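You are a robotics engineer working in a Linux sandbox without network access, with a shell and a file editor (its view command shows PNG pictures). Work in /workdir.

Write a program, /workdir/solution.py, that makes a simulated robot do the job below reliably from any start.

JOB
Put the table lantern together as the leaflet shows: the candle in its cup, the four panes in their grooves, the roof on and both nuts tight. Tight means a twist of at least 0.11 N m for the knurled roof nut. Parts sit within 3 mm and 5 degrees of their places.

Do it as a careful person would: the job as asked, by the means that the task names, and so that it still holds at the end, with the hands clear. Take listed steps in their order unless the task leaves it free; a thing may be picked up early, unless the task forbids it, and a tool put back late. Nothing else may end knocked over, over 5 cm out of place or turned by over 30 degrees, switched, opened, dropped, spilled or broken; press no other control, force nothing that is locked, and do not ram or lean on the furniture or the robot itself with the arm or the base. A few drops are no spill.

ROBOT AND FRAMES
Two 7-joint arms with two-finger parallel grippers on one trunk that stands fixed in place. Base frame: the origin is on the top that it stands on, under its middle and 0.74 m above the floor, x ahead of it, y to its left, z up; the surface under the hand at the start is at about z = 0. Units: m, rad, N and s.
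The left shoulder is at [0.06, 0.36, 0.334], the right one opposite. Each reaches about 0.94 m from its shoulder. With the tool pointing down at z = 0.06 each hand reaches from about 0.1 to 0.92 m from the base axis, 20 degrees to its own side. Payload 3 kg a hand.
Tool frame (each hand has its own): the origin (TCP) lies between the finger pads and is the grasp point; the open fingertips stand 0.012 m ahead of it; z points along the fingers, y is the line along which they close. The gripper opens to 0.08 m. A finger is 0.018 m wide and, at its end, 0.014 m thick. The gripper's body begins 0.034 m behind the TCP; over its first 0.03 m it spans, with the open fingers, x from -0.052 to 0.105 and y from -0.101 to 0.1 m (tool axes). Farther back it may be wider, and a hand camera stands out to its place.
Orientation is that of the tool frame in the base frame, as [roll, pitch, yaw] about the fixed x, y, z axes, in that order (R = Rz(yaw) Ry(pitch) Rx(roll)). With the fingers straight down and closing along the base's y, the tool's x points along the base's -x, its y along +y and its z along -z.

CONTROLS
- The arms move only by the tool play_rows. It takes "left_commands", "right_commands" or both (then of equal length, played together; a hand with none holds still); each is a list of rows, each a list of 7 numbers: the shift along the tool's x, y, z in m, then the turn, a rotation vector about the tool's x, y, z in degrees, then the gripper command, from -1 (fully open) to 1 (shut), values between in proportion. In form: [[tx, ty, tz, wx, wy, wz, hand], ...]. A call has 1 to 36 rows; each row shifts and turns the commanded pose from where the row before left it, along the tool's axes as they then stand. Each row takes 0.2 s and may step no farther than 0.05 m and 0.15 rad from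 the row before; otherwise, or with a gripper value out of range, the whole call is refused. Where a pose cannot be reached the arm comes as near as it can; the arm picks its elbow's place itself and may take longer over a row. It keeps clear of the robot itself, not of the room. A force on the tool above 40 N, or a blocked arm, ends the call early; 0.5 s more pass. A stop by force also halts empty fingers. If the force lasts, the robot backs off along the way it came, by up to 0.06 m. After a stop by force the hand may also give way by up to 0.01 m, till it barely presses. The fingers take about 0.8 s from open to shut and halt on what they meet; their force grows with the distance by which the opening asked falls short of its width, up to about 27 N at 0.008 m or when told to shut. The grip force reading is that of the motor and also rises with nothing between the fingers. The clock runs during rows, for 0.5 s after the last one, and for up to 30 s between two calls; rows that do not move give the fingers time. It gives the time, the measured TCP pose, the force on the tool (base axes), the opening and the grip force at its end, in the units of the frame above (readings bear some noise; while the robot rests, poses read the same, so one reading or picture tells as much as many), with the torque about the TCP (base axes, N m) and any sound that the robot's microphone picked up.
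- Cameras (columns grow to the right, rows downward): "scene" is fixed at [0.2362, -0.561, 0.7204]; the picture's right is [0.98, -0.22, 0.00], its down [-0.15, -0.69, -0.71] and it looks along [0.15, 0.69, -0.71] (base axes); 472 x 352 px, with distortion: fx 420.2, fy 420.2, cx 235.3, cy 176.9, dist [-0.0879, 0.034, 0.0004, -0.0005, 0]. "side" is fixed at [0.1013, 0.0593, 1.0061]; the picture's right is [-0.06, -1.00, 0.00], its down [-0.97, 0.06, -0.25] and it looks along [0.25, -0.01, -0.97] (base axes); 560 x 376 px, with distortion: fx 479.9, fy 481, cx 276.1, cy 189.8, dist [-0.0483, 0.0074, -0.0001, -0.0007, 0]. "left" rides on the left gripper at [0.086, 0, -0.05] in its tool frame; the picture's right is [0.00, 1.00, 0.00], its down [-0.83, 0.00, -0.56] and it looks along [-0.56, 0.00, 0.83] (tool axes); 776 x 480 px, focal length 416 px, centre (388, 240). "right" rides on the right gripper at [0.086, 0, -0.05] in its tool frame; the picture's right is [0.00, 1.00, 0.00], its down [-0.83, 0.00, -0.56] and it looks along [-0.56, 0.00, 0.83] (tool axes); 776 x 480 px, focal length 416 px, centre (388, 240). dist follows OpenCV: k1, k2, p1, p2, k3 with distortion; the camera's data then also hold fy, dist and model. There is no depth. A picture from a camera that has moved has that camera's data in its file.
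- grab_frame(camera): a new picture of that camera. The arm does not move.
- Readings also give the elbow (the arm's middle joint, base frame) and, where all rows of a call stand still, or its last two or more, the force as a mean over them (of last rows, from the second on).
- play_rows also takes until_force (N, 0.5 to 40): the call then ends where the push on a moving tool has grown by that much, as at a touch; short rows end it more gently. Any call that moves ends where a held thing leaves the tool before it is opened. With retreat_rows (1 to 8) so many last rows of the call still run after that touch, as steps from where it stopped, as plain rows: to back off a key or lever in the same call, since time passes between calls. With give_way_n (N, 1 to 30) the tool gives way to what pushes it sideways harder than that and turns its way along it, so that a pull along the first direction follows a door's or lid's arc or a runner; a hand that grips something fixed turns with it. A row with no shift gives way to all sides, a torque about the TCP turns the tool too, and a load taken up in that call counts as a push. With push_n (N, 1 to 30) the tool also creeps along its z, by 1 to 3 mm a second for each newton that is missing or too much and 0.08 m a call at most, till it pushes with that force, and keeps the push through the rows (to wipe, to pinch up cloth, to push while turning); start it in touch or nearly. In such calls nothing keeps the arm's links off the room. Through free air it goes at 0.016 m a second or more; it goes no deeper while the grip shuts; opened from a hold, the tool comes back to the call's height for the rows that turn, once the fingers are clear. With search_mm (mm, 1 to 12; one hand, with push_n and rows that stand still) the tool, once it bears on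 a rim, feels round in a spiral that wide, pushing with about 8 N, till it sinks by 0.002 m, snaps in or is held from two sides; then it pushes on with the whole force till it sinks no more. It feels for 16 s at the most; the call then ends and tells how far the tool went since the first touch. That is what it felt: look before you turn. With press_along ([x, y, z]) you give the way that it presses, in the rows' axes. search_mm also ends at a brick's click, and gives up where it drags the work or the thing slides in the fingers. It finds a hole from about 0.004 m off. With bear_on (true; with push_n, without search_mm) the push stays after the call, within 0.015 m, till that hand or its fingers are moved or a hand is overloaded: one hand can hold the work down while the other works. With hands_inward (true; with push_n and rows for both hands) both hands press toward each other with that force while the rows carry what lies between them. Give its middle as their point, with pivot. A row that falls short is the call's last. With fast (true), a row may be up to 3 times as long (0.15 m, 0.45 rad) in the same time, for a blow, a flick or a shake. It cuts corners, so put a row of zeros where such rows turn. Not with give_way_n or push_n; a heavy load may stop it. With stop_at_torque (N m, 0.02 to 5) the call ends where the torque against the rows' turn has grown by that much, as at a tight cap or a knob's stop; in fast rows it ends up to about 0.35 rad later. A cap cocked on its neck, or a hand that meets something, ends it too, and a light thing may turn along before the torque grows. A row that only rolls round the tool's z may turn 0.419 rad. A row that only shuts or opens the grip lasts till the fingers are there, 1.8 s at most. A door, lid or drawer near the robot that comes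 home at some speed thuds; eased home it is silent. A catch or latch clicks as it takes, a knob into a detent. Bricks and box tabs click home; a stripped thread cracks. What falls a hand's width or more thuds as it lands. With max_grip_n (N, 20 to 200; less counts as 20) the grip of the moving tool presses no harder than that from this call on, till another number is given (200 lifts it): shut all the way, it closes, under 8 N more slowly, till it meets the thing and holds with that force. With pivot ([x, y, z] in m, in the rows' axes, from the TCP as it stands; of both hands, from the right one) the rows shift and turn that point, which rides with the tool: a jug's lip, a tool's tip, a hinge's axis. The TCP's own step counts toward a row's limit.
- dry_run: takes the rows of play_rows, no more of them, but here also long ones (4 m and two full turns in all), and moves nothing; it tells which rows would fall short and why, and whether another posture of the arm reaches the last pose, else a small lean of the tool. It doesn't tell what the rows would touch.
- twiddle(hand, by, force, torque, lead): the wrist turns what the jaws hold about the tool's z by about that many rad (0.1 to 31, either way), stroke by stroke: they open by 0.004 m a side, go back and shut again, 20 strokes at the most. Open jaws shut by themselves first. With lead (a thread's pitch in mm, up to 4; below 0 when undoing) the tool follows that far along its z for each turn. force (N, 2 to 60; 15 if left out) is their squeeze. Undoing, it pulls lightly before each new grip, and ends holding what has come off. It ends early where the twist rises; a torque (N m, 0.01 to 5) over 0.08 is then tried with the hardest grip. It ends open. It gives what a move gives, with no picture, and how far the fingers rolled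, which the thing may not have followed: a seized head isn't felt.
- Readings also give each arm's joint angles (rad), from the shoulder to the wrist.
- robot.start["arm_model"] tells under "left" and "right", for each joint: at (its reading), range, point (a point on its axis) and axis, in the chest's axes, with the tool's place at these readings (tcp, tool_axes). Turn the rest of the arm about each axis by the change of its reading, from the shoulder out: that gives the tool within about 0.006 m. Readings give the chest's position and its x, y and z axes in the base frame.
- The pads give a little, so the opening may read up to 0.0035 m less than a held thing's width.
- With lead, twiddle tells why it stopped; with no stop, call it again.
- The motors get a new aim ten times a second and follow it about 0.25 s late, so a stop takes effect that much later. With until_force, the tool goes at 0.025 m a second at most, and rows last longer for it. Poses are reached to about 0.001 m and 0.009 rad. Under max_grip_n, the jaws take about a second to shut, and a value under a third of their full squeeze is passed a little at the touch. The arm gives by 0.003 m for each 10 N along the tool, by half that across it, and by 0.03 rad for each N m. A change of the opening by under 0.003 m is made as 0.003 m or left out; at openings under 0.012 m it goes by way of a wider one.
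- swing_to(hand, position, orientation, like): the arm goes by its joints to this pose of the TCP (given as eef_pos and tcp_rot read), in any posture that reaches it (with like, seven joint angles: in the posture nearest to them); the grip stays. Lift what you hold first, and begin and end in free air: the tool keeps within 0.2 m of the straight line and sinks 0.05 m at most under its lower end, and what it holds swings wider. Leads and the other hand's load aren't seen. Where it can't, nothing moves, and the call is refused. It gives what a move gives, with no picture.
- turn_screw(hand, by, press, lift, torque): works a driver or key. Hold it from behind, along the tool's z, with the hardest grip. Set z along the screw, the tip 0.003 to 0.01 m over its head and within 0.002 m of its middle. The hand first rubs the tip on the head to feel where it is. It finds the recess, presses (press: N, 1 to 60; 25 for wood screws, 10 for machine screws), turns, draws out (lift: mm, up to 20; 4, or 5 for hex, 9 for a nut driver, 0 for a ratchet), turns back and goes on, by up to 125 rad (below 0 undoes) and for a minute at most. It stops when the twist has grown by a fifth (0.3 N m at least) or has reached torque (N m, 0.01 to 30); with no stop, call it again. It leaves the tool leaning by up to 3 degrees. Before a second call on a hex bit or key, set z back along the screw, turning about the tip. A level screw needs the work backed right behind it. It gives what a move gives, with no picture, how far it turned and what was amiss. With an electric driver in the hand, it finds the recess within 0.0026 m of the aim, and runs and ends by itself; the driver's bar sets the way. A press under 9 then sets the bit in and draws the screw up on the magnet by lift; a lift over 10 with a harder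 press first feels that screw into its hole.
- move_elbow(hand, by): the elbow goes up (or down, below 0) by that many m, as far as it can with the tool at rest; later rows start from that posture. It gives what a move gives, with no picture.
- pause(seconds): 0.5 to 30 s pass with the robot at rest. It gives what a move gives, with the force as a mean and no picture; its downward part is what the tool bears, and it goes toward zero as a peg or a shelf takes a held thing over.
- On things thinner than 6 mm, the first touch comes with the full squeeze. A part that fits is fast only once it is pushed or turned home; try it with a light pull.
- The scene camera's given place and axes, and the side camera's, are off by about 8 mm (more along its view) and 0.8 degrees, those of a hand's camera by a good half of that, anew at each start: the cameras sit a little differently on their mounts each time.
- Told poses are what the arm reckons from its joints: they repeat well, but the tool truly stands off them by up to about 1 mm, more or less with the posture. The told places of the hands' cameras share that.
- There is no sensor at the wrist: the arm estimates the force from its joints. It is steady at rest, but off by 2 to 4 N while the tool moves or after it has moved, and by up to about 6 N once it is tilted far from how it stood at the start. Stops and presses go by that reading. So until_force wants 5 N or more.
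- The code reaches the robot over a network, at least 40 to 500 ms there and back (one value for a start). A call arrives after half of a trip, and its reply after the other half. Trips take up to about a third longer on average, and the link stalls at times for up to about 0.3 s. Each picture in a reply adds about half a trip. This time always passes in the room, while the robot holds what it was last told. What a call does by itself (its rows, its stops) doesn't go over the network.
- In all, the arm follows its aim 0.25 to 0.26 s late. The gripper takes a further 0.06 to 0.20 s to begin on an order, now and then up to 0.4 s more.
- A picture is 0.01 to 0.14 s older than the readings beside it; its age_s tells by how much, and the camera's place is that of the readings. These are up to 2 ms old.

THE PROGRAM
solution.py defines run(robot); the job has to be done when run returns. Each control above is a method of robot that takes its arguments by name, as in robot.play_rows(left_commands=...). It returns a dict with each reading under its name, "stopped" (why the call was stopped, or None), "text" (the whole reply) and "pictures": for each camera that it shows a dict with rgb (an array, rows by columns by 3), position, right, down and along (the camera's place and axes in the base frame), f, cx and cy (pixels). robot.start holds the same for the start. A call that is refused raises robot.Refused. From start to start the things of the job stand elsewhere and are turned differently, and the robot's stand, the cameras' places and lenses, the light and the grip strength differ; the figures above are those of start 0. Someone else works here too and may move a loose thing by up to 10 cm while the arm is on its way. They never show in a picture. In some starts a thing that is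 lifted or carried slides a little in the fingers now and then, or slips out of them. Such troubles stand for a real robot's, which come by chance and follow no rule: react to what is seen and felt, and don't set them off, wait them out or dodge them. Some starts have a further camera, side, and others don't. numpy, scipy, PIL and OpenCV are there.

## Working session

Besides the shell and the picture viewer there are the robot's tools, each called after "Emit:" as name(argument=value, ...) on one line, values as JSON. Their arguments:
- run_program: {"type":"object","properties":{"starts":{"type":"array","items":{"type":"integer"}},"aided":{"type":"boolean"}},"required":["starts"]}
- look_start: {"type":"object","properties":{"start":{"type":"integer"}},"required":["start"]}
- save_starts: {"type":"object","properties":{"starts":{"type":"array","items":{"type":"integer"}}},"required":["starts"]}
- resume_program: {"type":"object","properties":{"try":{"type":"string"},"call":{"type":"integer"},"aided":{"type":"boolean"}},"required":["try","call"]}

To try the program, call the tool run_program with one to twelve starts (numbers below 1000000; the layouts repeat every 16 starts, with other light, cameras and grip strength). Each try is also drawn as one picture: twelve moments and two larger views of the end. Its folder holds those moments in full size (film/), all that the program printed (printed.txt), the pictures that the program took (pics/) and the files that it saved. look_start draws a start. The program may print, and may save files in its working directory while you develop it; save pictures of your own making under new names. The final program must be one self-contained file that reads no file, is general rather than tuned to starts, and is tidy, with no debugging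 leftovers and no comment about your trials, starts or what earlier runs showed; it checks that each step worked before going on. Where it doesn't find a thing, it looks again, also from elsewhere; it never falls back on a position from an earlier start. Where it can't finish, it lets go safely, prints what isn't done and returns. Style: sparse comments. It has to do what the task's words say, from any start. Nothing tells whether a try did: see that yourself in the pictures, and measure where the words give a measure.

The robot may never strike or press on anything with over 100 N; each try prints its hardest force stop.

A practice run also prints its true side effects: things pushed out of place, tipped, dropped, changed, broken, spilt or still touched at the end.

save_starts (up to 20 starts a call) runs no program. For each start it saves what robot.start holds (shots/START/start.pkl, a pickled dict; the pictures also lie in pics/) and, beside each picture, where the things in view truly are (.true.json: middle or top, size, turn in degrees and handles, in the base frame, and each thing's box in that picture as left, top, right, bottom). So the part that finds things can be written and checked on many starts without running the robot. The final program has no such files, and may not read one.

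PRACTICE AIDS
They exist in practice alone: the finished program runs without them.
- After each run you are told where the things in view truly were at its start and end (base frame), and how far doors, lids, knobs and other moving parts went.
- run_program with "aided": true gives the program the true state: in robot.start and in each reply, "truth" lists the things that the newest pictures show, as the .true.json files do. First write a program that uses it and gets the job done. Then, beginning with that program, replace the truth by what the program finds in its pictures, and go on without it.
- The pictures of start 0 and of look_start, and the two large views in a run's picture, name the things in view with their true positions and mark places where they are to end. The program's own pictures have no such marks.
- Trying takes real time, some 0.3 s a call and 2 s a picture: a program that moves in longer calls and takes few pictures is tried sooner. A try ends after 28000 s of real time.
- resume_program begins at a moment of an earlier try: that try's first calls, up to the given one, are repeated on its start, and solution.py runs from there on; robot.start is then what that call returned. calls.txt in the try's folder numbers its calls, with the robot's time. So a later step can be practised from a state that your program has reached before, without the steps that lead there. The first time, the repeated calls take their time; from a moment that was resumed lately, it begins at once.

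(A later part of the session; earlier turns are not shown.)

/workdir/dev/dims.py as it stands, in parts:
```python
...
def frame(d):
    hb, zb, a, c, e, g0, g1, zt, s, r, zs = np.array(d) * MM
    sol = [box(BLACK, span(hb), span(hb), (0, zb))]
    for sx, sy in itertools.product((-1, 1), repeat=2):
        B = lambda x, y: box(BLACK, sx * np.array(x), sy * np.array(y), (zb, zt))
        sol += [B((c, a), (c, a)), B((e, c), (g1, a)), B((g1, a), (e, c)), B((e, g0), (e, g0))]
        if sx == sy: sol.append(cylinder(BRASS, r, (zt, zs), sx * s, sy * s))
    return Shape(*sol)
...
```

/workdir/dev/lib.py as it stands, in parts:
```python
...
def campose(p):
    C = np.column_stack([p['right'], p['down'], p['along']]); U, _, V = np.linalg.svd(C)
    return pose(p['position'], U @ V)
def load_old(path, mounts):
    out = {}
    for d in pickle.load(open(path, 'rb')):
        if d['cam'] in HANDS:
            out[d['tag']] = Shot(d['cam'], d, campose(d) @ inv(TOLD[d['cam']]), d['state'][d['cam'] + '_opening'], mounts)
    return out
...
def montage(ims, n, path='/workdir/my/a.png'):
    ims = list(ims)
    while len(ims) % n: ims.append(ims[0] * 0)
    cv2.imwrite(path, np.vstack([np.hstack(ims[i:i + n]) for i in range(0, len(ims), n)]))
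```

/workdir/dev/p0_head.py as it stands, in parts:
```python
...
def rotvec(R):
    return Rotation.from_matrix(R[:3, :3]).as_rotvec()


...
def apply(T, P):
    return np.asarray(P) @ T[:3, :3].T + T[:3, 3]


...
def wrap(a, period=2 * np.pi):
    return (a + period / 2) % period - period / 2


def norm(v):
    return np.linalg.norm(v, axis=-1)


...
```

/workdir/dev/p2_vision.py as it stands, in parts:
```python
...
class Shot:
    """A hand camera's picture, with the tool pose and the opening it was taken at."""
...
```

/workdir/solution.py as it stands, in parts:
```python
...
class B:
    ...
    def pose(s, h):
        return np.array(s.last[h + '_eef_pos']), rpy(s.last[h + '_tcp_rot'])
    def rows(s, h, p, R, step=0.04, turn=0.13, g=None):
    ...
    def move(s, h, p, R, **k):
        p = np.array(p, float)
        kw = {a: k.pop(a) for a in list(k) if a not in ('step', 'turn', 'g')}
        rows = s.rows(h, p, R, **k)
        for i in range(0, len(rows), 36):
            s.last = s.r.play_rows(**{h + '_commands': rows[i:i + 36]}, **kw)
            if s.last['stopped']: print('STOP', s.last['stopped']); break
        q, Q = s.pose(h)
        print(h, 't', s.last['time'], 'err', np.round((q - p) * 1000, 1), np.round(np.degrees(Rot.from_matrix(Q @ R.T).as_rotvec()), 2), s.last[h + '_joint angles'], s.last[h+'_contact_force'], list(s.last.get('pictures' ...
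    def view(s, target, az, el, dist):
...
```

View /workdir/my/a.png

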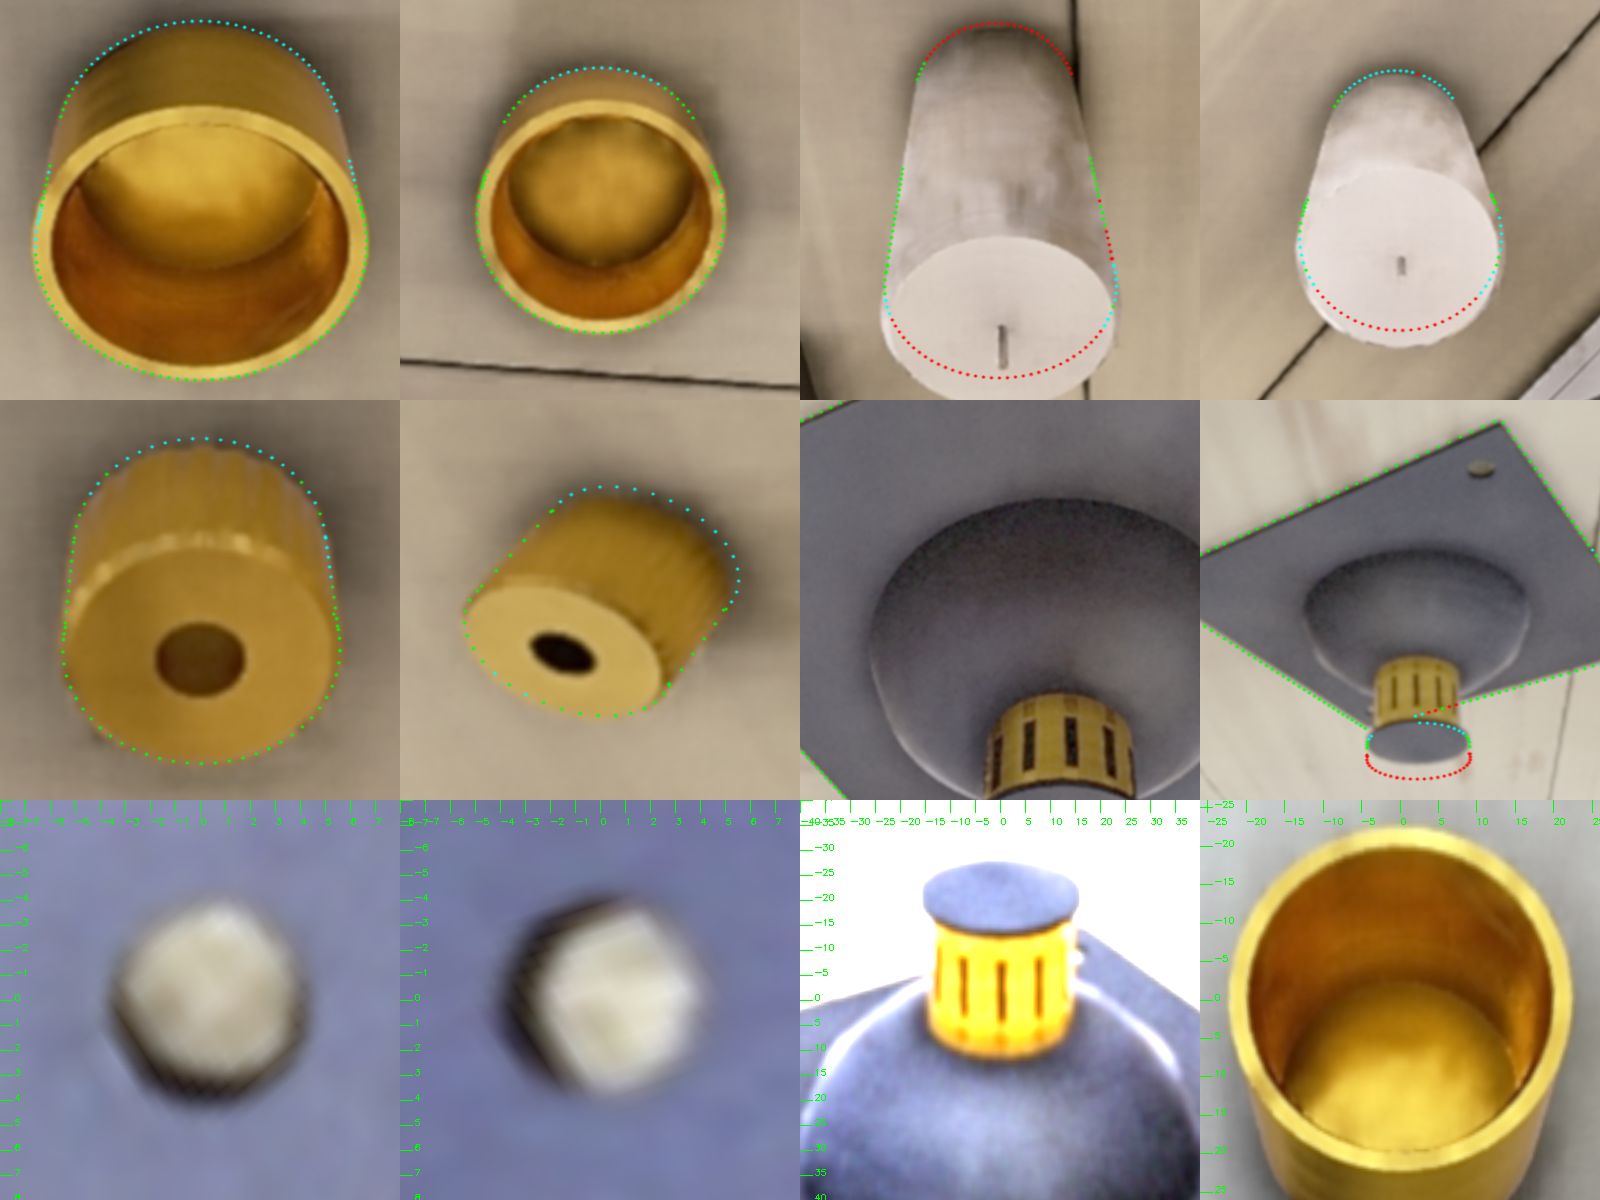

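```bash
cd /workdir; cat > dev/p4_arm.py <<'EOF'
# -------------------------------------------------------------------- arms

DOWN = np.diag([-1.0, 1.0, -1.0])


def down(x, y, z, yaw):
    """Tool pose with the fingers straight down and the camera looking along the heading yaw."""
    return pose((x, y, z), rot((0, 0, yaw)) @ DOWN)


def raised(T, dz):
    return pose((0, 0, dz)) @ T


class Setback(Exception):
    """A step didn't work."""


class Chain:
    """Kinematics of one arm, for many postures at once."""

    def __init__(self, model, chest):
        self.at, self.limits = np.array(model["at"]), np.array(model["range"])
        self.points = apply(chest, model["point"])
        self.axes = np.array(model["axis"]) @ chest[:3, :3].T
        self.axes /= norm(self.axes)[:, None]
        self.tool = chest @ pose(model["tcp"], Rotation.from_matrix(
            np.array(model["tool_axes"]).T).as_matrix())
        self.shoulder = self.points[0]

    def forward(self, q):
        """Tool poses, and each joint's point and axis."""
        T = np.tile(np.eye(4), (len(q), 1, 1))
        points, axes = [], []
        for p, a, turn in zip(self.points, self.axes, (q - self.at).T):
            points.append(T[:, :3, :3] @ p + T[:, :3, 3])
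            axes.append(T[:, :3, :3] @ a)
            R = rot(turn[:, None] * a)
            T[:, :3, 3] = points[-1] - (T[:, :3, :3] @ R) @ p
            T[:, :3, :3] = T[:, :3, :3] @ R
        return T @ self.tool, np.stack(points, 1), np.stack(axes, 1)

    def solve(self, targets):
        """Elbow-up postures for the tool poses, and how awkward they are (inf: out of reach)."""
        targets = np.array(targets).reshape(-1, 4, 4)
        goal = np.repeat(targets, 2, axis=0)
        d = goal[:, :3, 3] - self.shoulder
        q = np.tile([0, -0.1, 0, 2.2, 0, 0.9, 0], (len(goal), 1))
        q[:, 0] = np.arctan2(d[:, 1], d[:, 0]) * self.axes[0, 2]
        q[:, 4] = np.tile([-0.25, 0.25], len(targets))
        T, _, axes = self.forward(q)
        x, want = T[:, :3, 0], goal[:, :3, 0]
        q[:, 6] = np.arctan2((np.cross(x, want) * axes[:, 6]).sum(1), (x * want).sum(1))
        low, high = self.limits.T
        ease = np.array([0, 0, 1.0, 0, 0.5, 0, 0])
        for i in range(60):
            q[:, 6] = wrap(q[:, 6] - self.limits[6].mean()) + self.limits[6].mean()
            T, points, axes = self.forward(q)
            error = np.hstack([goal[:, :3, 3] - T[:, :3, 3], 0.3 * Rotation.from_matrix(
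                goal[:, :3, :3] @ T[:, :3, :3].transpose(0, 2, 1)).as_rotvec()])
            J = np.concatenate([np.cross(axes, T[:, None, :3, 3] - points), 0.3 * axes], 2)
            beyond = q - np.clip(q, low + 0.16, high - 0.16)
            soft = (ease + 200 * (beyond != 0) * (np.arange(7) < 6)) * (1e-4 if i < 50 else 0)
            pull = np.where(beyond != 0, beyond, q) * soft
            H = J @ J.transpose(0, 2, 1) + (soft + 3e-4)[:, :, None] * np.eye(7)
            step = np.linalg.solve(H, J @ error[..., None] - pull[..., None])[..., 0]
            q += step / np.maximum(1, np.abs(step).max(1) / 0.25)[:, None]
        margin = np.minimum(q - low, high - q).min(1)
        cost = q ** 2 @ ease + 8 * np.maximum(0, 0.4 - margin) ** 2 + np.maximum(0, 1.1 - q[:, 3])
        cost[(norm(error) > 5e-4) | (margin < 0.06)] = np.inf
        best = cost.reshape(-1, 2).argmin(1) + 2 * np.arange(len(targets))
        return q[best], cost[best]


def camera_pose(picture):
    axes = np.column_stack([picture[k] for k in ("right", "down", "along")])
    return pose(picture["position"], Rotation.from_matrix(axes).as_matrix())


class Arms:
    """The robot's controls in terms of poses in the base frame."""

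    def __init__(self, robot):
        self.robot, self.now = robot, robot.start
        chest = pose(self.now["chest position"], np.array(self.now["chest axes"]).T)
        self.chain = {h: Chain(self.now["arm_model"][h], chest) for h in HANDS}
        self.aim = {h: self.tool(h) for h in HANDS}
        self.grip = dict.fromkeys(HANDS, -1.0)
        self.told = {h: inv(self.tool(h)) @ camera_pose(self.now["pictures"][h]) for h in HANDS}
        self.mounts = {h: self.told[h].copy() for h in HANDS}

    def tool(self, hand):
        return pose(self.now[hand + "_eef_pos"],
                    Rotation.from_euler("xyz", self.now[hand + "_tcp_rot"]).as_matrix())

    def joints(self, hand):
        return np.array(self.now[hand + "_joint angles"])

    def opening(self, hand):
        return self.now[hand + "_opening"]

    def force(self, hand):
        return np.array(self.now[hand + "_contact_force"])

    def call(self, control, **arguments):
        try:
            self.now = getattr(self.robot, control)(**arguments)
        except self.robot.Refused as refusal:
            raise Setback(f"{control} was refused: {refusal}") from None
        return self.now["stopped"]

    def rows(self, hand, goals, step, turn):
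        rows, A = [], self.aim[hand]
        for B in goals:
            shift, spin = B[:3, 3] - A[:3, 3], rotvec(inv(A) @ B)
            n = int(max(norm(shift) / step, norm(spin) / turn)) + 1
            for i in range(n):
                local = shift @ A[:3, :3] @ rot(spin * i / n) / n
                rows.append([float(v) for v in (*local, *(spin / n / DEG), self.grip[hand])])
            A = B
        return rows

    def move(self, hand, *goals, step=0.03, turn=0.12, **options):
        """Straight lines through the goals; returns why it was stopped, if it was."""
        rows = self.rows(hand, goals, step, turn)
        for i in range(0, len(rows), 36):
            stopped = self.call("play_rows", **{hand + "_commands": rows[i:i + 36]}, **options)
            if stopped:
                break
        distance, angle = gap(self.tool(hand), goals[-1])
        arrived = not stopped and distance < 0.004 and angle < 0.03
        self.aim[hand] = goals[-1] if arrived else self.tool(hand)
        return stopped or (None if arrived else "fell short")

    def go(self, hand, *goals, **options):
        stopped = self.move(hand, *goals, **options)
        if stopped:
            raise Setback(f"the {hand} arm stopped: {stopped}")

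    def reaches(self, hand, *goals):
        rows = self.rows(hand, goals, 0.25, 1.0)
        return "fall short" not in self.robot.dry_run(**{hand + "_commands": rows})["text"]

    def swing(self, hand, goal, like=None):
        if like is None:
            like = self.chain[hand].solve(goal)[0][0]
        stopped = self.call(
            "swing_to", hand=hand, position=goal[:3, 3].tolist(), like=like.tolist(),
            orientation=Rotation.from_matrix(goal[:3, :3]).as_euler("xyz").tolist())
        self.aim[hand] = self.tool(hand) if stopped else goal
        if stopped:
            raise Setback(f"the {hand} arm stopped: {stopped}")

    def jaws(self, hand, opening, **options):
        self.grip[hand] = float(np.clip(1 - opening / 0.04, -1, 1))
        row = [0.0] * 6 + [self.grip[hand]]
        self.call("play_rows", **{hand + "_commands": [row] * 2}, **options)
        return self.opening(hand)

    def look(self, hand):
        picture = self.robot.grab_frame(camera=hand)["pictures"][hand]
        tool = camera_pose(picture) @ inv(self.told[hand])
        return Shot(hand, picture, tool, self.opening(hand), self.mounts)

    def viewpoint(self, hand, target, yaw, pitch, distance):
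        """Tool pose whose camera looks at the target, pitched down by that angle."""
        along = np.array([np.cos(yaw) * np.cos(pitch), np.sin(yaw) * np.cos(pitch), -np.sin(pitch)])
        right = np.array([-np.sin(yaw), np.cos(yaw), 0])
        axes = np.column_stack([right, np.cross(along, right), along])
        return pose(target - distance * along, axes) @ inv(self.told[hand])


EOF
cat > dev/debug.py <<'EOF'

# ---- DEV ONLY ----
import pickle
np.set_printoptions(precision=2, suppress=True, linewidth=200)
LOG = []
_look, _call, _init = Arms.look, Arms.call, Arms.__init__
class _Spy:
    def __init__(s, robot): s._r = robot; s.n = 0; s.pic = None
    def __getattr__(s, k):
        v = getattr(s._r, k)
        if k in ('start', 'Refused'): return v
        def f(**a):
            s.n += 1
            r = v(**a)
            if k == 'grab_frame': s.pic = r
            return r
        return f
def _i(self, robot):
    _init(self, _Spy(robot))
def _l(self, hand, *a, **k):
    sh = _look(self, hand, *a, **k); r = self.robot.pic; p = r['pictures'][hand]
    import inspect
    tag = '/'.join(f.function for f in inspect.stack()[1:4][::-1])
    LOG.append(dict(hand=hand, pic={k: v for k, v in p.items() if k != 'rgb'}, jpg=cv2.imencode('.png', np.asarray(p['rgb']))[1] if KEEP_RGB else None, tool=sh.tool.copy(), opening=sh.opening, truth=r.get('truth'), tag=tag, call=self.robot.n, time=self.now['time'], mounts={h: m.copy() for h, m in self.mounts.items()}, told=self.told))
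    sh.number = len(LOG) - 1
    print(f'   pic {sh.number} call {self.robot.n} {hand} {tag}')
    return sh
def _c(self, control, **a):
    st = _call(self, control, **a)
    h = a.get('hand') or ('left' if 'left_commands' in a else 'right')
    T = self.tool(h)
    opts = {k: v for k, v in a.items() if not k.endswith('commands') and k not in ('hand', 'position', 'orientation', 'like')}
    print(f'   [{self.robot.n} {self.now["time"]}] {control} {h} {opts or ""} p', T[:3, 3] * 1000, 'r', rotvec(T[:3, :3] @ DOWN) / DEG, 'F', self.force(h), 'M', self.now[h + '_torque'], 'open', self.opening(h), self.now[h + '_gripper_force'], 'q', self.joints(h), st or '')
    extra = [l for l in self.now['text'].split('\n') if not l.startswith(('time', 'left_', 'right_', 'chest', 'left joints', 'right joints'))]
    if extra: print('      >>', extra)
    return st
KEEP_RGB = True
Arms.__init__, Arms.look, Arms.call = _i, _l, _c
def save_log():
    pickle.dump(LOG, open('log.pkl', 'wb'))
EOF
cat >> dev/lib.py <<'EOF'
def load(path, mounts=None):
    L = pickle.load(open(path + '/log.pkl', 'rb')); out = []
    for d in L:
        m = mounts if mounts is not None else d['mounts']
        if mounts is not None and not mounts: mounts.update({h: d['told'][h].copy() for h in HANDS})
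        sh = Shot(d['hand'], {**d['pic'], 'rgb': cv2.imdecode(d['jpg'], -1)}, d['tool'], d['opening'], m)
        sh.d = d; out.append(sh)
    return out
def truth(start):
    T = {}
    for f in glob.glob(f'/workdir/shots/{start % 16}/pics/*.true.json'):
        import json
        for th in json.load(open(f))['things']: T[(th['name'], tuple(th['centre']))] = th
    return list(T.values())
EOF
cat > dev/t1.py <<'EOF'
def run(robot):
    A = Arms(robot)
    side = dict(left=1, right=-1)
    def park(h):
        A.swing(h, down(0.36, 0.39 * side[h], 0.75, 0))
    try:
        for h in HANDS:
            A.go(h, raised(A.aim[h], max(0.01, 0.4 - A.aim[h][2, 3])))
            park(h)
        for h in HANDS:
            s = side[h]
            for tgt, yaw, pitch, d in [((0.36, 0.12 * s, 0), 0, 82, 0.62), ((0.2, 0.12 * s, 0), 0, 92, 0.55)]:
                A.swing(h, A.viewpoint(h, np.array(tgt), yaw * DEG, pitch * DEG, d)); A.look(h)
            fr = [t for t in A.robot.pic['truth'] if t['name'] == 'lantern frame']
            if fr:
                c = np.array(fr[0]['centre']); y0 = wrap(fr[0]['yaw'] * DEG + np.pi / 2)
                for yaw, pitch, d in [(0, 56, 0.25), (-90 * s, 56, 0.25), (-180 * s, 56, 0.25), (-90 * s, 80, 0.25)]:
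                    A.swing(h, A.viewpoint(h, np.array([c[0], c[1], 0.09]), y0 + yaw * DEG, pitch * DEG, d)); A.look(h)
            park(h)
    finally:
        save_log()
EOF
cat > build.sh <<'EOF'
#!/bin/bash
cd /workdir; cat dev/p[0-9]*.py "$@" > solution.py; python3 -m py_compile solution.py
EOF
chmod +x build.sh; ./build.sh dev/debug.py dev/t1.py; cd dev; python3 -c "
from lib import *
import time
st=pickle.load(open('/workdir/shots/0/start.pkl','rb'))
class R: start=st
A=Arms(R)
for h,s in (('left',1),('right',-1)):
    G=[down(0.36,0.39*s,0.75,0),down(0.33,0,0.3,0),down(0.33,0,0.3,-s*np.pi),down(0.33,0,0.3,s*1.2),down(0.32,0.36*s,0.115,1.57*-s),down(0.353,0.36*s,0.115,-1.57*s),down(0.353,-0.36*s,0.28,-1.57*s),down(0.352,0.427*s,0.025,0),A.viewpoint(h,np.array([0.36,0.12*s,0]),0,82*DEG,0.62),A.viewpoint(h,np.array([0.2,0.12*s,0]),0,92*DEG,0.55)]
    t=time.time(); q,c=A.chain[h].solve(G); print(time.time()-t); print(np.column_stack([q,c]))
"
```

```text
0.021495819091796875
[[-0.1  -0.38 -0.    1.3  -0.    2.22 -0.1   0.  ]
 [ 0.93 -0.25 -0.    2.44  0.    0.96  0.93  0.  ]
 [ 0.93 -0.25 -0.    2.44  0.    0.96 -2.21  0.  ]
 [ 0.93 -0.25 -0.    2.44  0.    0.96  2.13   inf]
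 [ 0.98 -1.14 -1.51  3.03 -1.46  1.15 -0.71   inf]
 [ 1.08 -0.76 -1.44  2.95 -1.25  0.8  -0.76  3.64]
 [ 1.18  0.89  0.    0.85  0.    1.4  -0.39  0.25]
 [-0.37  0.27 -0.09  2.89 -0.92 -0.03  0.47  0.95]
 [ 0.6  -0.36 -0.03  1.91  0.25  1.97  0.63  0.03]
 [ 0.67 -0.47 -0.04  2.22  0.36  1.9   0.67  0.07]]
0.021413087844848633
[[-0.1  -0.38  0.    1.3   0.    2.22 -0.1   0.  ]
 [ 0.93 -0.25 -0.    2.44 -0.    0.96  0.93  0.  ]
 [ 0.93 -0.25 -0.    2.44 -0.    0.96 -2.21  0.  ]
 [ 0.93 -0.25 -0.    2.44 -0.    0.96  2.13   inf]
 [ 0.98 -1.14 -1.51  3.03 -1.46  1.15 -0.71   inf]
 [ 1.08 -0.76 -1.44  2.95 -1.25  0.8  -0.76  3.65]
 [ 1.18  0.88 -0.    0.86 -0.    1.4  -0.39  0.24]
 [-0.37  0.27 -0.08  2.89 -0.92 -0.03  0.47  0.96]
 [ 0.6  -0.35 -0.03  1.91  0.25  1.96  0.63  0.03]
 [ 0.67 -0.47 -0.04  2.22  0.36  1.9   0.66  0.07]]
```

Emit:
run_program(starts=[0,11], aided=true)

```text
start 0: the program ran to its end; ended at 34 s after 22 calls; force stops 0; side effects: none; picture: runs/004_start0/film.png
truly, at the start (base frame, m): candle cup middle [0.334, 0.145, 0.013], turned -138.0 degrees; lantern candle middle [0.454, 0.104, 0.039], turned 139.0 degrees; amber pane middle [0.341, -0.192, 0.065], turned -88.0 degrees; amber pane middle [0.38, -0.19, 0.065], turned -88.0 degrees; amber pane middle [0.42, -0.188, 0.065], turned -88.0 degrees; amber pane middle [0.464, -0.186, 0.065], turned -88.0 degrees; lantern roof middle [0.329, 0.342, 0.029], turned -148.0 degrees; knurled roof nut middle [0.212, 0.108, 0.007], turned -120.0 degrees; knurled roof nut middle [0.351, 0.067, 0.007], turned 14.0 degrees; pane rack middle [0.402, -0.189, 0.013], turned -88.0 degrees; leaflet middle [0.631, 0.049, 0.133], turned -84.0 degrees; ashtray middle [0.687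, 0.502, 0.018], turned -85.0 degrees; lantern frame middle [0.345, -0.032, 0.076], turned -85.0 degrees
truly, at the end (base frame, m): candle cup middle [0.334, 0.145, 0.013], turned -138.0 degrees; lantern candle middle [0.454, 0.104, 0.039], turned 139.0 degrees; amber pane middle [0.341, -0.192, 0.065], turned -88.0 degrees; amber pane middle [0.38, -0.19, 0.065], turned -88.0 degrees; amber pane middle [0.42, -0.188, 0.065], turned -88.0 degrees; amber pane middle [0.464, -0.186, 0.065], turned -88.0 degrees; lantern roof middle [0.329, 0.342, 0.029], turned -148.0 degrees; knurled roof nut middle [0.212, 0.108, 0.007], turned -120.0 degrees; knurled roof nut middle [0.351, 0.067, 0.007], turned 14.0 degrees
.3  -0.01  2.22 -0.09] 
   [3 5.4] play_rows right  p [ 561.6 -208.5  400.1] r [ 0.02 -0.11  0.02] F [ 0.1 -2.3 -1. ] M [0.17, -0.24, 0.04] open 0.08 0.1 q [ 0.19 -0.11  0.1   2.02  0.01  1.23  0.28] 
   [4 7.6] swing_to right  p [ 360.1 -390.2  750.1] r [ 0.09 -0.11  0.21] F [-0.3 -0.9 -0.6] M [0.08, -0.23, 0.25] open 0.08 0.1 q [-0.09 -0.38 -0.01  1.3  -0.    2.22 -0.1 ] 
   [5 9.8] swing_to left  p [327.4 120.8 530.9] r [ 0.1  26.3  -0.05] F [-0.8  0.3  0.4] M [0.04, -0.03, -0.06] open 0.08 0.1 q [ 0.58 -0.36 -0.01  1.91  0.26  1.97  0.63] 
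   pic 0 call 6 left _run_code/<module>/run
   [7 11.5] swing_to left  p [257.3 121.8 458.6] r [ 0.1  36.21 -0.05] F [-1.8  0.3  0. ] M [-0.1, -0.13, -0.08] open 0.08 0.0 q [ 0.64 -0.47 -0.02  2.22  0.36  1.91  0.65] 
   pic 1 call 8 left _run_code/<module>/run
   [9 14.2] swing_to left  p [360.4 390.3 750.3] r [-0.09 -0.11 -0.21] F [-0.4 -0.4  0.2] M [0.04, -0.12, -0.14] open 0.08 0.1 q [-0.09 -0.38 -0.01  1.3  -0.    2.23 -0.1 ] 
   [10 16.2] swing_to right  p [ 328.6 -119.6  530.6] r [-0.13 26.3  -0.27] F [ 0.1 -0.9 -0.9] M [0.06, 0.0, 0.07] open 0.08 0.1 q [ 0.59 -0.35 -0.01  1.91  0.26  1.97  0.63] 
   pic 2 call 11 right _run_code/<module>/run
   [12 17.9] swing_to right  p [ 258.6 -120.   457.2] r [ 0.06 36.27  0.06] F [ 0.8 -0.7 -0.7] M [-0.04, 0.15, 0.2] open 0.08 0.0 q [ 0.64 -0.47 -0.02  2.22  0.37  1.9   0.65] 
   pic 3 call 13 right _run_code/<module>/run
   [14 20.5] swing_to right  p [291.4 -36.9 246.5] r [-0.22  0.22  4.9 ] F [ 0.9 -2.   0.9] M [0.13, -0.02, 0.15] open 0.08 0.1 q [ 0.91 -0.33  0.04  2.66  0.02  0.81  0.85] 
   pic 4 call 15 right _run_code/<module>/run
   [16 24.1] swing_to right  p [350.  -85.4 246.5] r [-0.07  0.21 94.97] F [ 0.4 -1.9 -0.5] M [0.01, 0.07, 0.24] open 0.08 0.0 q [ 0.74 -0.33  0.01  2.66  0.01  0.81 -0.9 ] 
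   pic 5 call 17 right _run_code/<module>/run
   [18 27.4] swing_to right  p [398.4 -27.2 245.9] r [   0.01   -0.14 -174.9 ] F [ 0.7 -2.  -0.4] M [0.05, -0.12, 0.23] open 0.08 0.1 q [ 0.82 -0.1  -0.04  2.43 -0.01  0.81 -2.45] 
   pic 6 call 19 right _run_code/<module>/run
   [20 31.1] swing_to right  p [344.2 -17.3 254.3] r [-20.09  18.45  93.45] F [-0.3 -1.4 -0.8] M [0.02, -0.24, 0.26] open 0.08 0.0 q [ 0.83 -0.02  0.15  2.27 -0.27  1.24 -0.54] 
   pic 7 call 21 right _run_code/<module>/run
   [22 33.9] swing_to right  p [ 359.9 -390.   750.4] r [-0.09 -0.    0.02] F [ 0.5 -2.6 -0.4] M [0.21, -0.01, 0.2] open 0.08 0.0 q [-0.09 -0.38 -0.    1.3  -0.    2.23 -0.1 ]

start 11: the program ran to its end; ended at 34 s after 22 calls; force stops 0; side effects: none; picture: runs/004_start11/film.png
truly, at the start (base frame, m): candle cup middle [0.454, -0.128, 0.013], turned -65.0 degrees; lantern candle middle [0.382, 0.01, 0.039], turned -87.0 degrees; amber pane middle [0.359, -0.377, 0.065], turned -34.0 degrees; amber pane middle [0.381, -0.343, 0.065], turned -34.0 degrees; amber pane middle [0.404, -0.31, 0.065], turned -34.0 degrees; amber pane middle [0.428, -0.274, 0.065], turned -34.0 degrees; lantern roof middle [0.211, 0.228, 0.029], turned -168.0 degrees; knurled roof nut middle [-0.006, 0.078, 0.007], turned -55.0 degrees; knurled roof nut middle [0.162, 0.055, 0.007], turned -36.0 degrees; leaflet middle [0.589, 0.055, 0.133], turned -55.0 degrees; pane rack middle [0.393, -0.325, 0.013], turned -34.0 degrees; lantern frame middle [0.298, -0.105, 0.076], turned -50.0 degrees
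truly, at the end (base frame, m): candle cup middle [0.454, -0.128, 0.013], turned -65.0 degrees; lantern candle middle [0.382, 0.01, 0.039], turned -87.0 degrees; amber pane middle [0.359, -0.377, 0.065], turned -34.0 degrees; amber pane middle [0.381, -0.343, 0.065], turned -34.0 degrees; amber pane middle [0.404, -0.31, 0.065], turned -34.0 degrees; amber pane middle [0.428, -0.274, 0.065], turned -34.0 degrees; lantern roof middle [0.211, 0.228, 0.029], turned -168.0 degrees; knurled roof nut middle [-0.006, 0.078, 0.007], turned -55.0 degrees; knurled roof nut middle [0.162, 0.055, 0.007], turned -36.0 degrees
0.1 ] 
   [3 4.9] play_rows right  p [ 405.9 -321.8  400.5] r [0.02 0.   0.02] F [-0.3  0.9  0.4] M [0.01, -0.09, -0.05] open 0.0799 0.2 q [ 0.03 -0.67  0.07  2.52  0.04  1.29  0.07] 
   [4 7.8] swing_to right  p [ 360.4 -390.   750.4] r [ 0.21 -0.11  0.09] F [ 0.5  0.8 -0.9] M [-0.03, 0.09, -0.05] open 0.0799 0.1 q [-0.06 -0.38 -0.03  1.3  -0.01  2.23 -0.09] 
   [5 9.8] swing_to left  p [327.  121.1 530.7] r [ 0.12 26.18 -0.38] F [ 0.1  2.3 -0.4] M [-0.33, 0.33, 0.25] open 0.0799 0.1 q [ 0.59 -0.36 -0.02  1.91  0.26  1.97  0.62] 
   pic 0 call 6 left _run_code/<module>/run
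   [7 11.4] swing_to left  p [257.4 121.4 459.3] r [-0.06 36.21 -0.06] F [2.8 1.4 1.4] M [-0.12, 0.43, 0.38] open 0.0799 0.0 q [ 0.64 -0.47 -0.02  2.22  0.36  1.91  0.65] 
   pic 1 call 8 left _run_code/<module>/run
   [9 14.1] swing_to left  p [359.5 390.1 750.6] r [-0.09  0.11 -0.32] F [-1.4  0.3 -0.9] M [-0.17, -0.06, 0.0] open 0.0799 0.1 q [-0.08 -0.38 -0.01  1.29 -0.    2.23 -0.1 ] 
   [10 16.1] swing_to right  p [ 328.4 -120.1  530.3] r [-0.07 26.3  -0.07] F [ 2.5 -1.1  0.5] M [0.09, 0.2, -0.11] open 0.0799 0.0 q [ 0.59 -0.35 -0.01  1.91  0.26  1.97  0.63] 
   pic 2 call 11 right _run_code/<module>/run
   [12 17.8] swing_to right  p [ 258.6 -120.4  457.5] r [ 0.1  36.38  0.24] F [ 3.7 -0.3  1.1] M [0.13, 0.24, 0.03] open 0.0799 0.1 q [ 0.64 -0.47 -0.02  2.22  0.36  1.91  0.65] 
   pic 3 call 13 right _run_code/<module>/run
   [14 20.2] swing_to right  p [ 257.5 -139.7  245.8] r [-0.13  0.26 40.03] F [1.2 0.4 1. ] M [-0.22, 0.15, -0.15] open 0.0799 0.1 q [ 0.77 -0.71  0.08  2.95  0.07  0.91  0.09] 
   pic 4 call 15 right _run_code/<module>/run
   [16 23.7] swing_to right  p [ 332.8 -145.9  245.8] r [ -0.21   0.22 129.98] F [0.7 0.2 1.1] M [-0.05, -0.1, -0.12] open 0.0799 0.1 q [ 0.67 -0.5  -0.    2.81 -0.01  0.83 -1.6 ] 
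   pic 5 call 17 right _run_code/<module>/run
   [18 26.8] swing_to right  p [339.  -70.4 245.8] r [   0.39    0.02 -139.89] F [ 1.2 -0.1  0.8] M [0.02, 0.13, -0.14] open 0.0799 0.1 q [ 0.82 -0.32 -0.01  2.66 -0.01  0.8  -3.03] 
   pic 6 call 19 right _run_code/<module>/run
   [20 30.7] swing_to right  p [289.1 -93.3 254.1] r [-27.25  12.73 127.5 ] F [1.8 1.2 0.4] M [0.04, 0.16, -0.22] open 0.0799 0.0 q [ 0.92 -0.42  0.11  2.71 -0.42  1.02 -0.99] 
   pic 7 call 21 right _run_code/<module>/run
   [22 34.1] swing_to right  p [ 359.9 -390.   750. ] r [0.32 0.11 0.03] F [0.9 1.3 0.3] M [-0.15, 0.03, -0.07] open 0.0799 0.1 q [-0.07 -0.38 -0.02  1.29 -0.    2.23 -0.09]
```

```bash
cd /workdir/dev; python3 -c "
from lib import *
S=load('/workdir/runs/004_start11'); S0=load('/workdir/runs/004_start0')
montage([picture(s,1) for s in S[:4]+[S0[0],S0[3]]],2)
for s in S[:4]: print([t['name'] for t in s.d['truth']])
"
```

```text
['candle cup', 'lantern candle', 'amber pane', 'amber pane', 'amber pane', 'amber pane', 'lantern roof', 'knurled roof nut', 'knurled roof nut']
['candle cup', 'lantern candle', 'amber pane', 'amber pane', 'amber pane', 'amber pane', 'lantern roof', 'knurled roof nut', 'knurled roof nut']
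['candle cup', 'lantern candle', 'amber pane', 'amber pane', 'amber pane', 'amber pane', 'lantern roof', 'knurled roof nut', 'knurled roof nut']
['candle cup', 'lantern candle', 'amber pane', 'amber pane', 'amber pane', 'amber pane', 'lantern roof', 'knurled roof nut', 'knurled roof nut', 'lantern frame']
```

View /workdir/my/a.png

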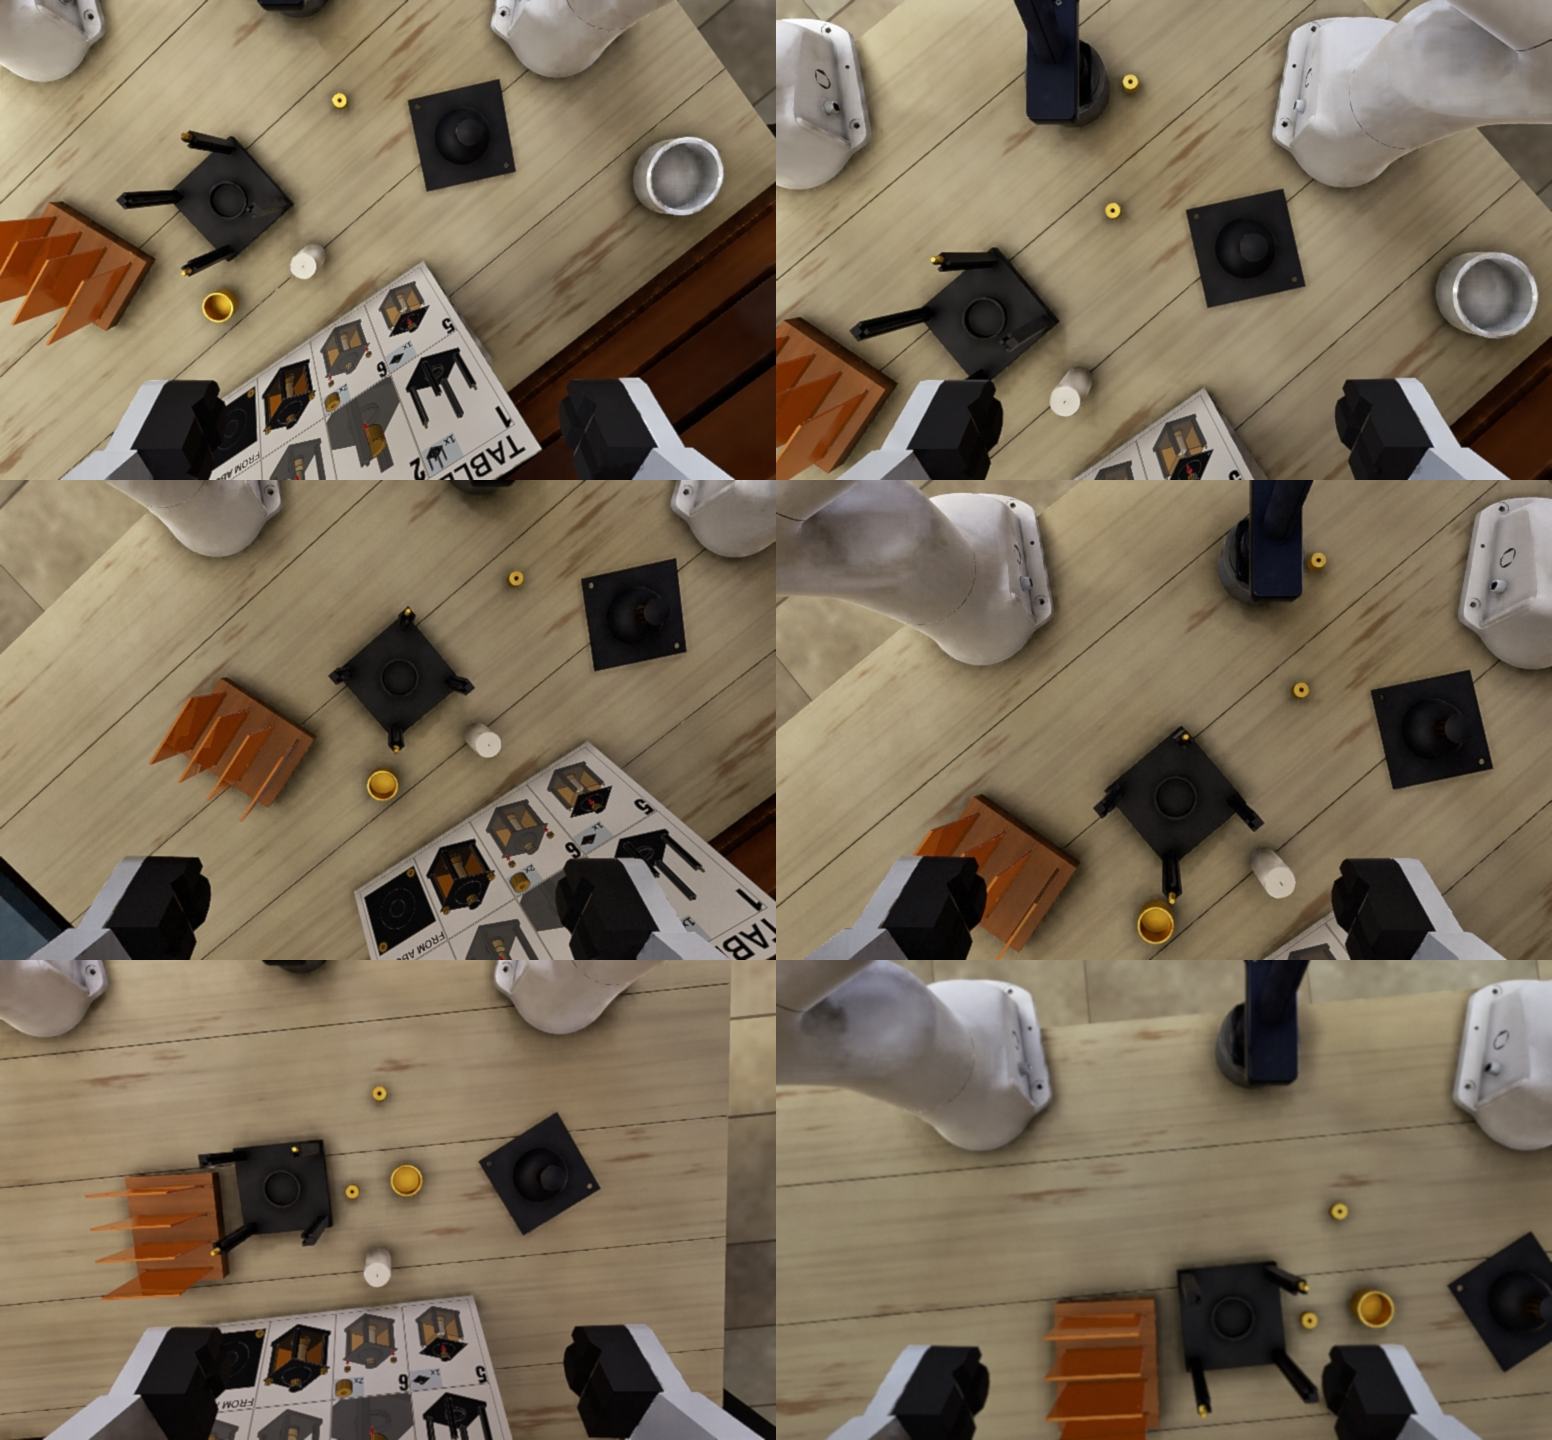

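View /workdir/runs/004_start11/film.png

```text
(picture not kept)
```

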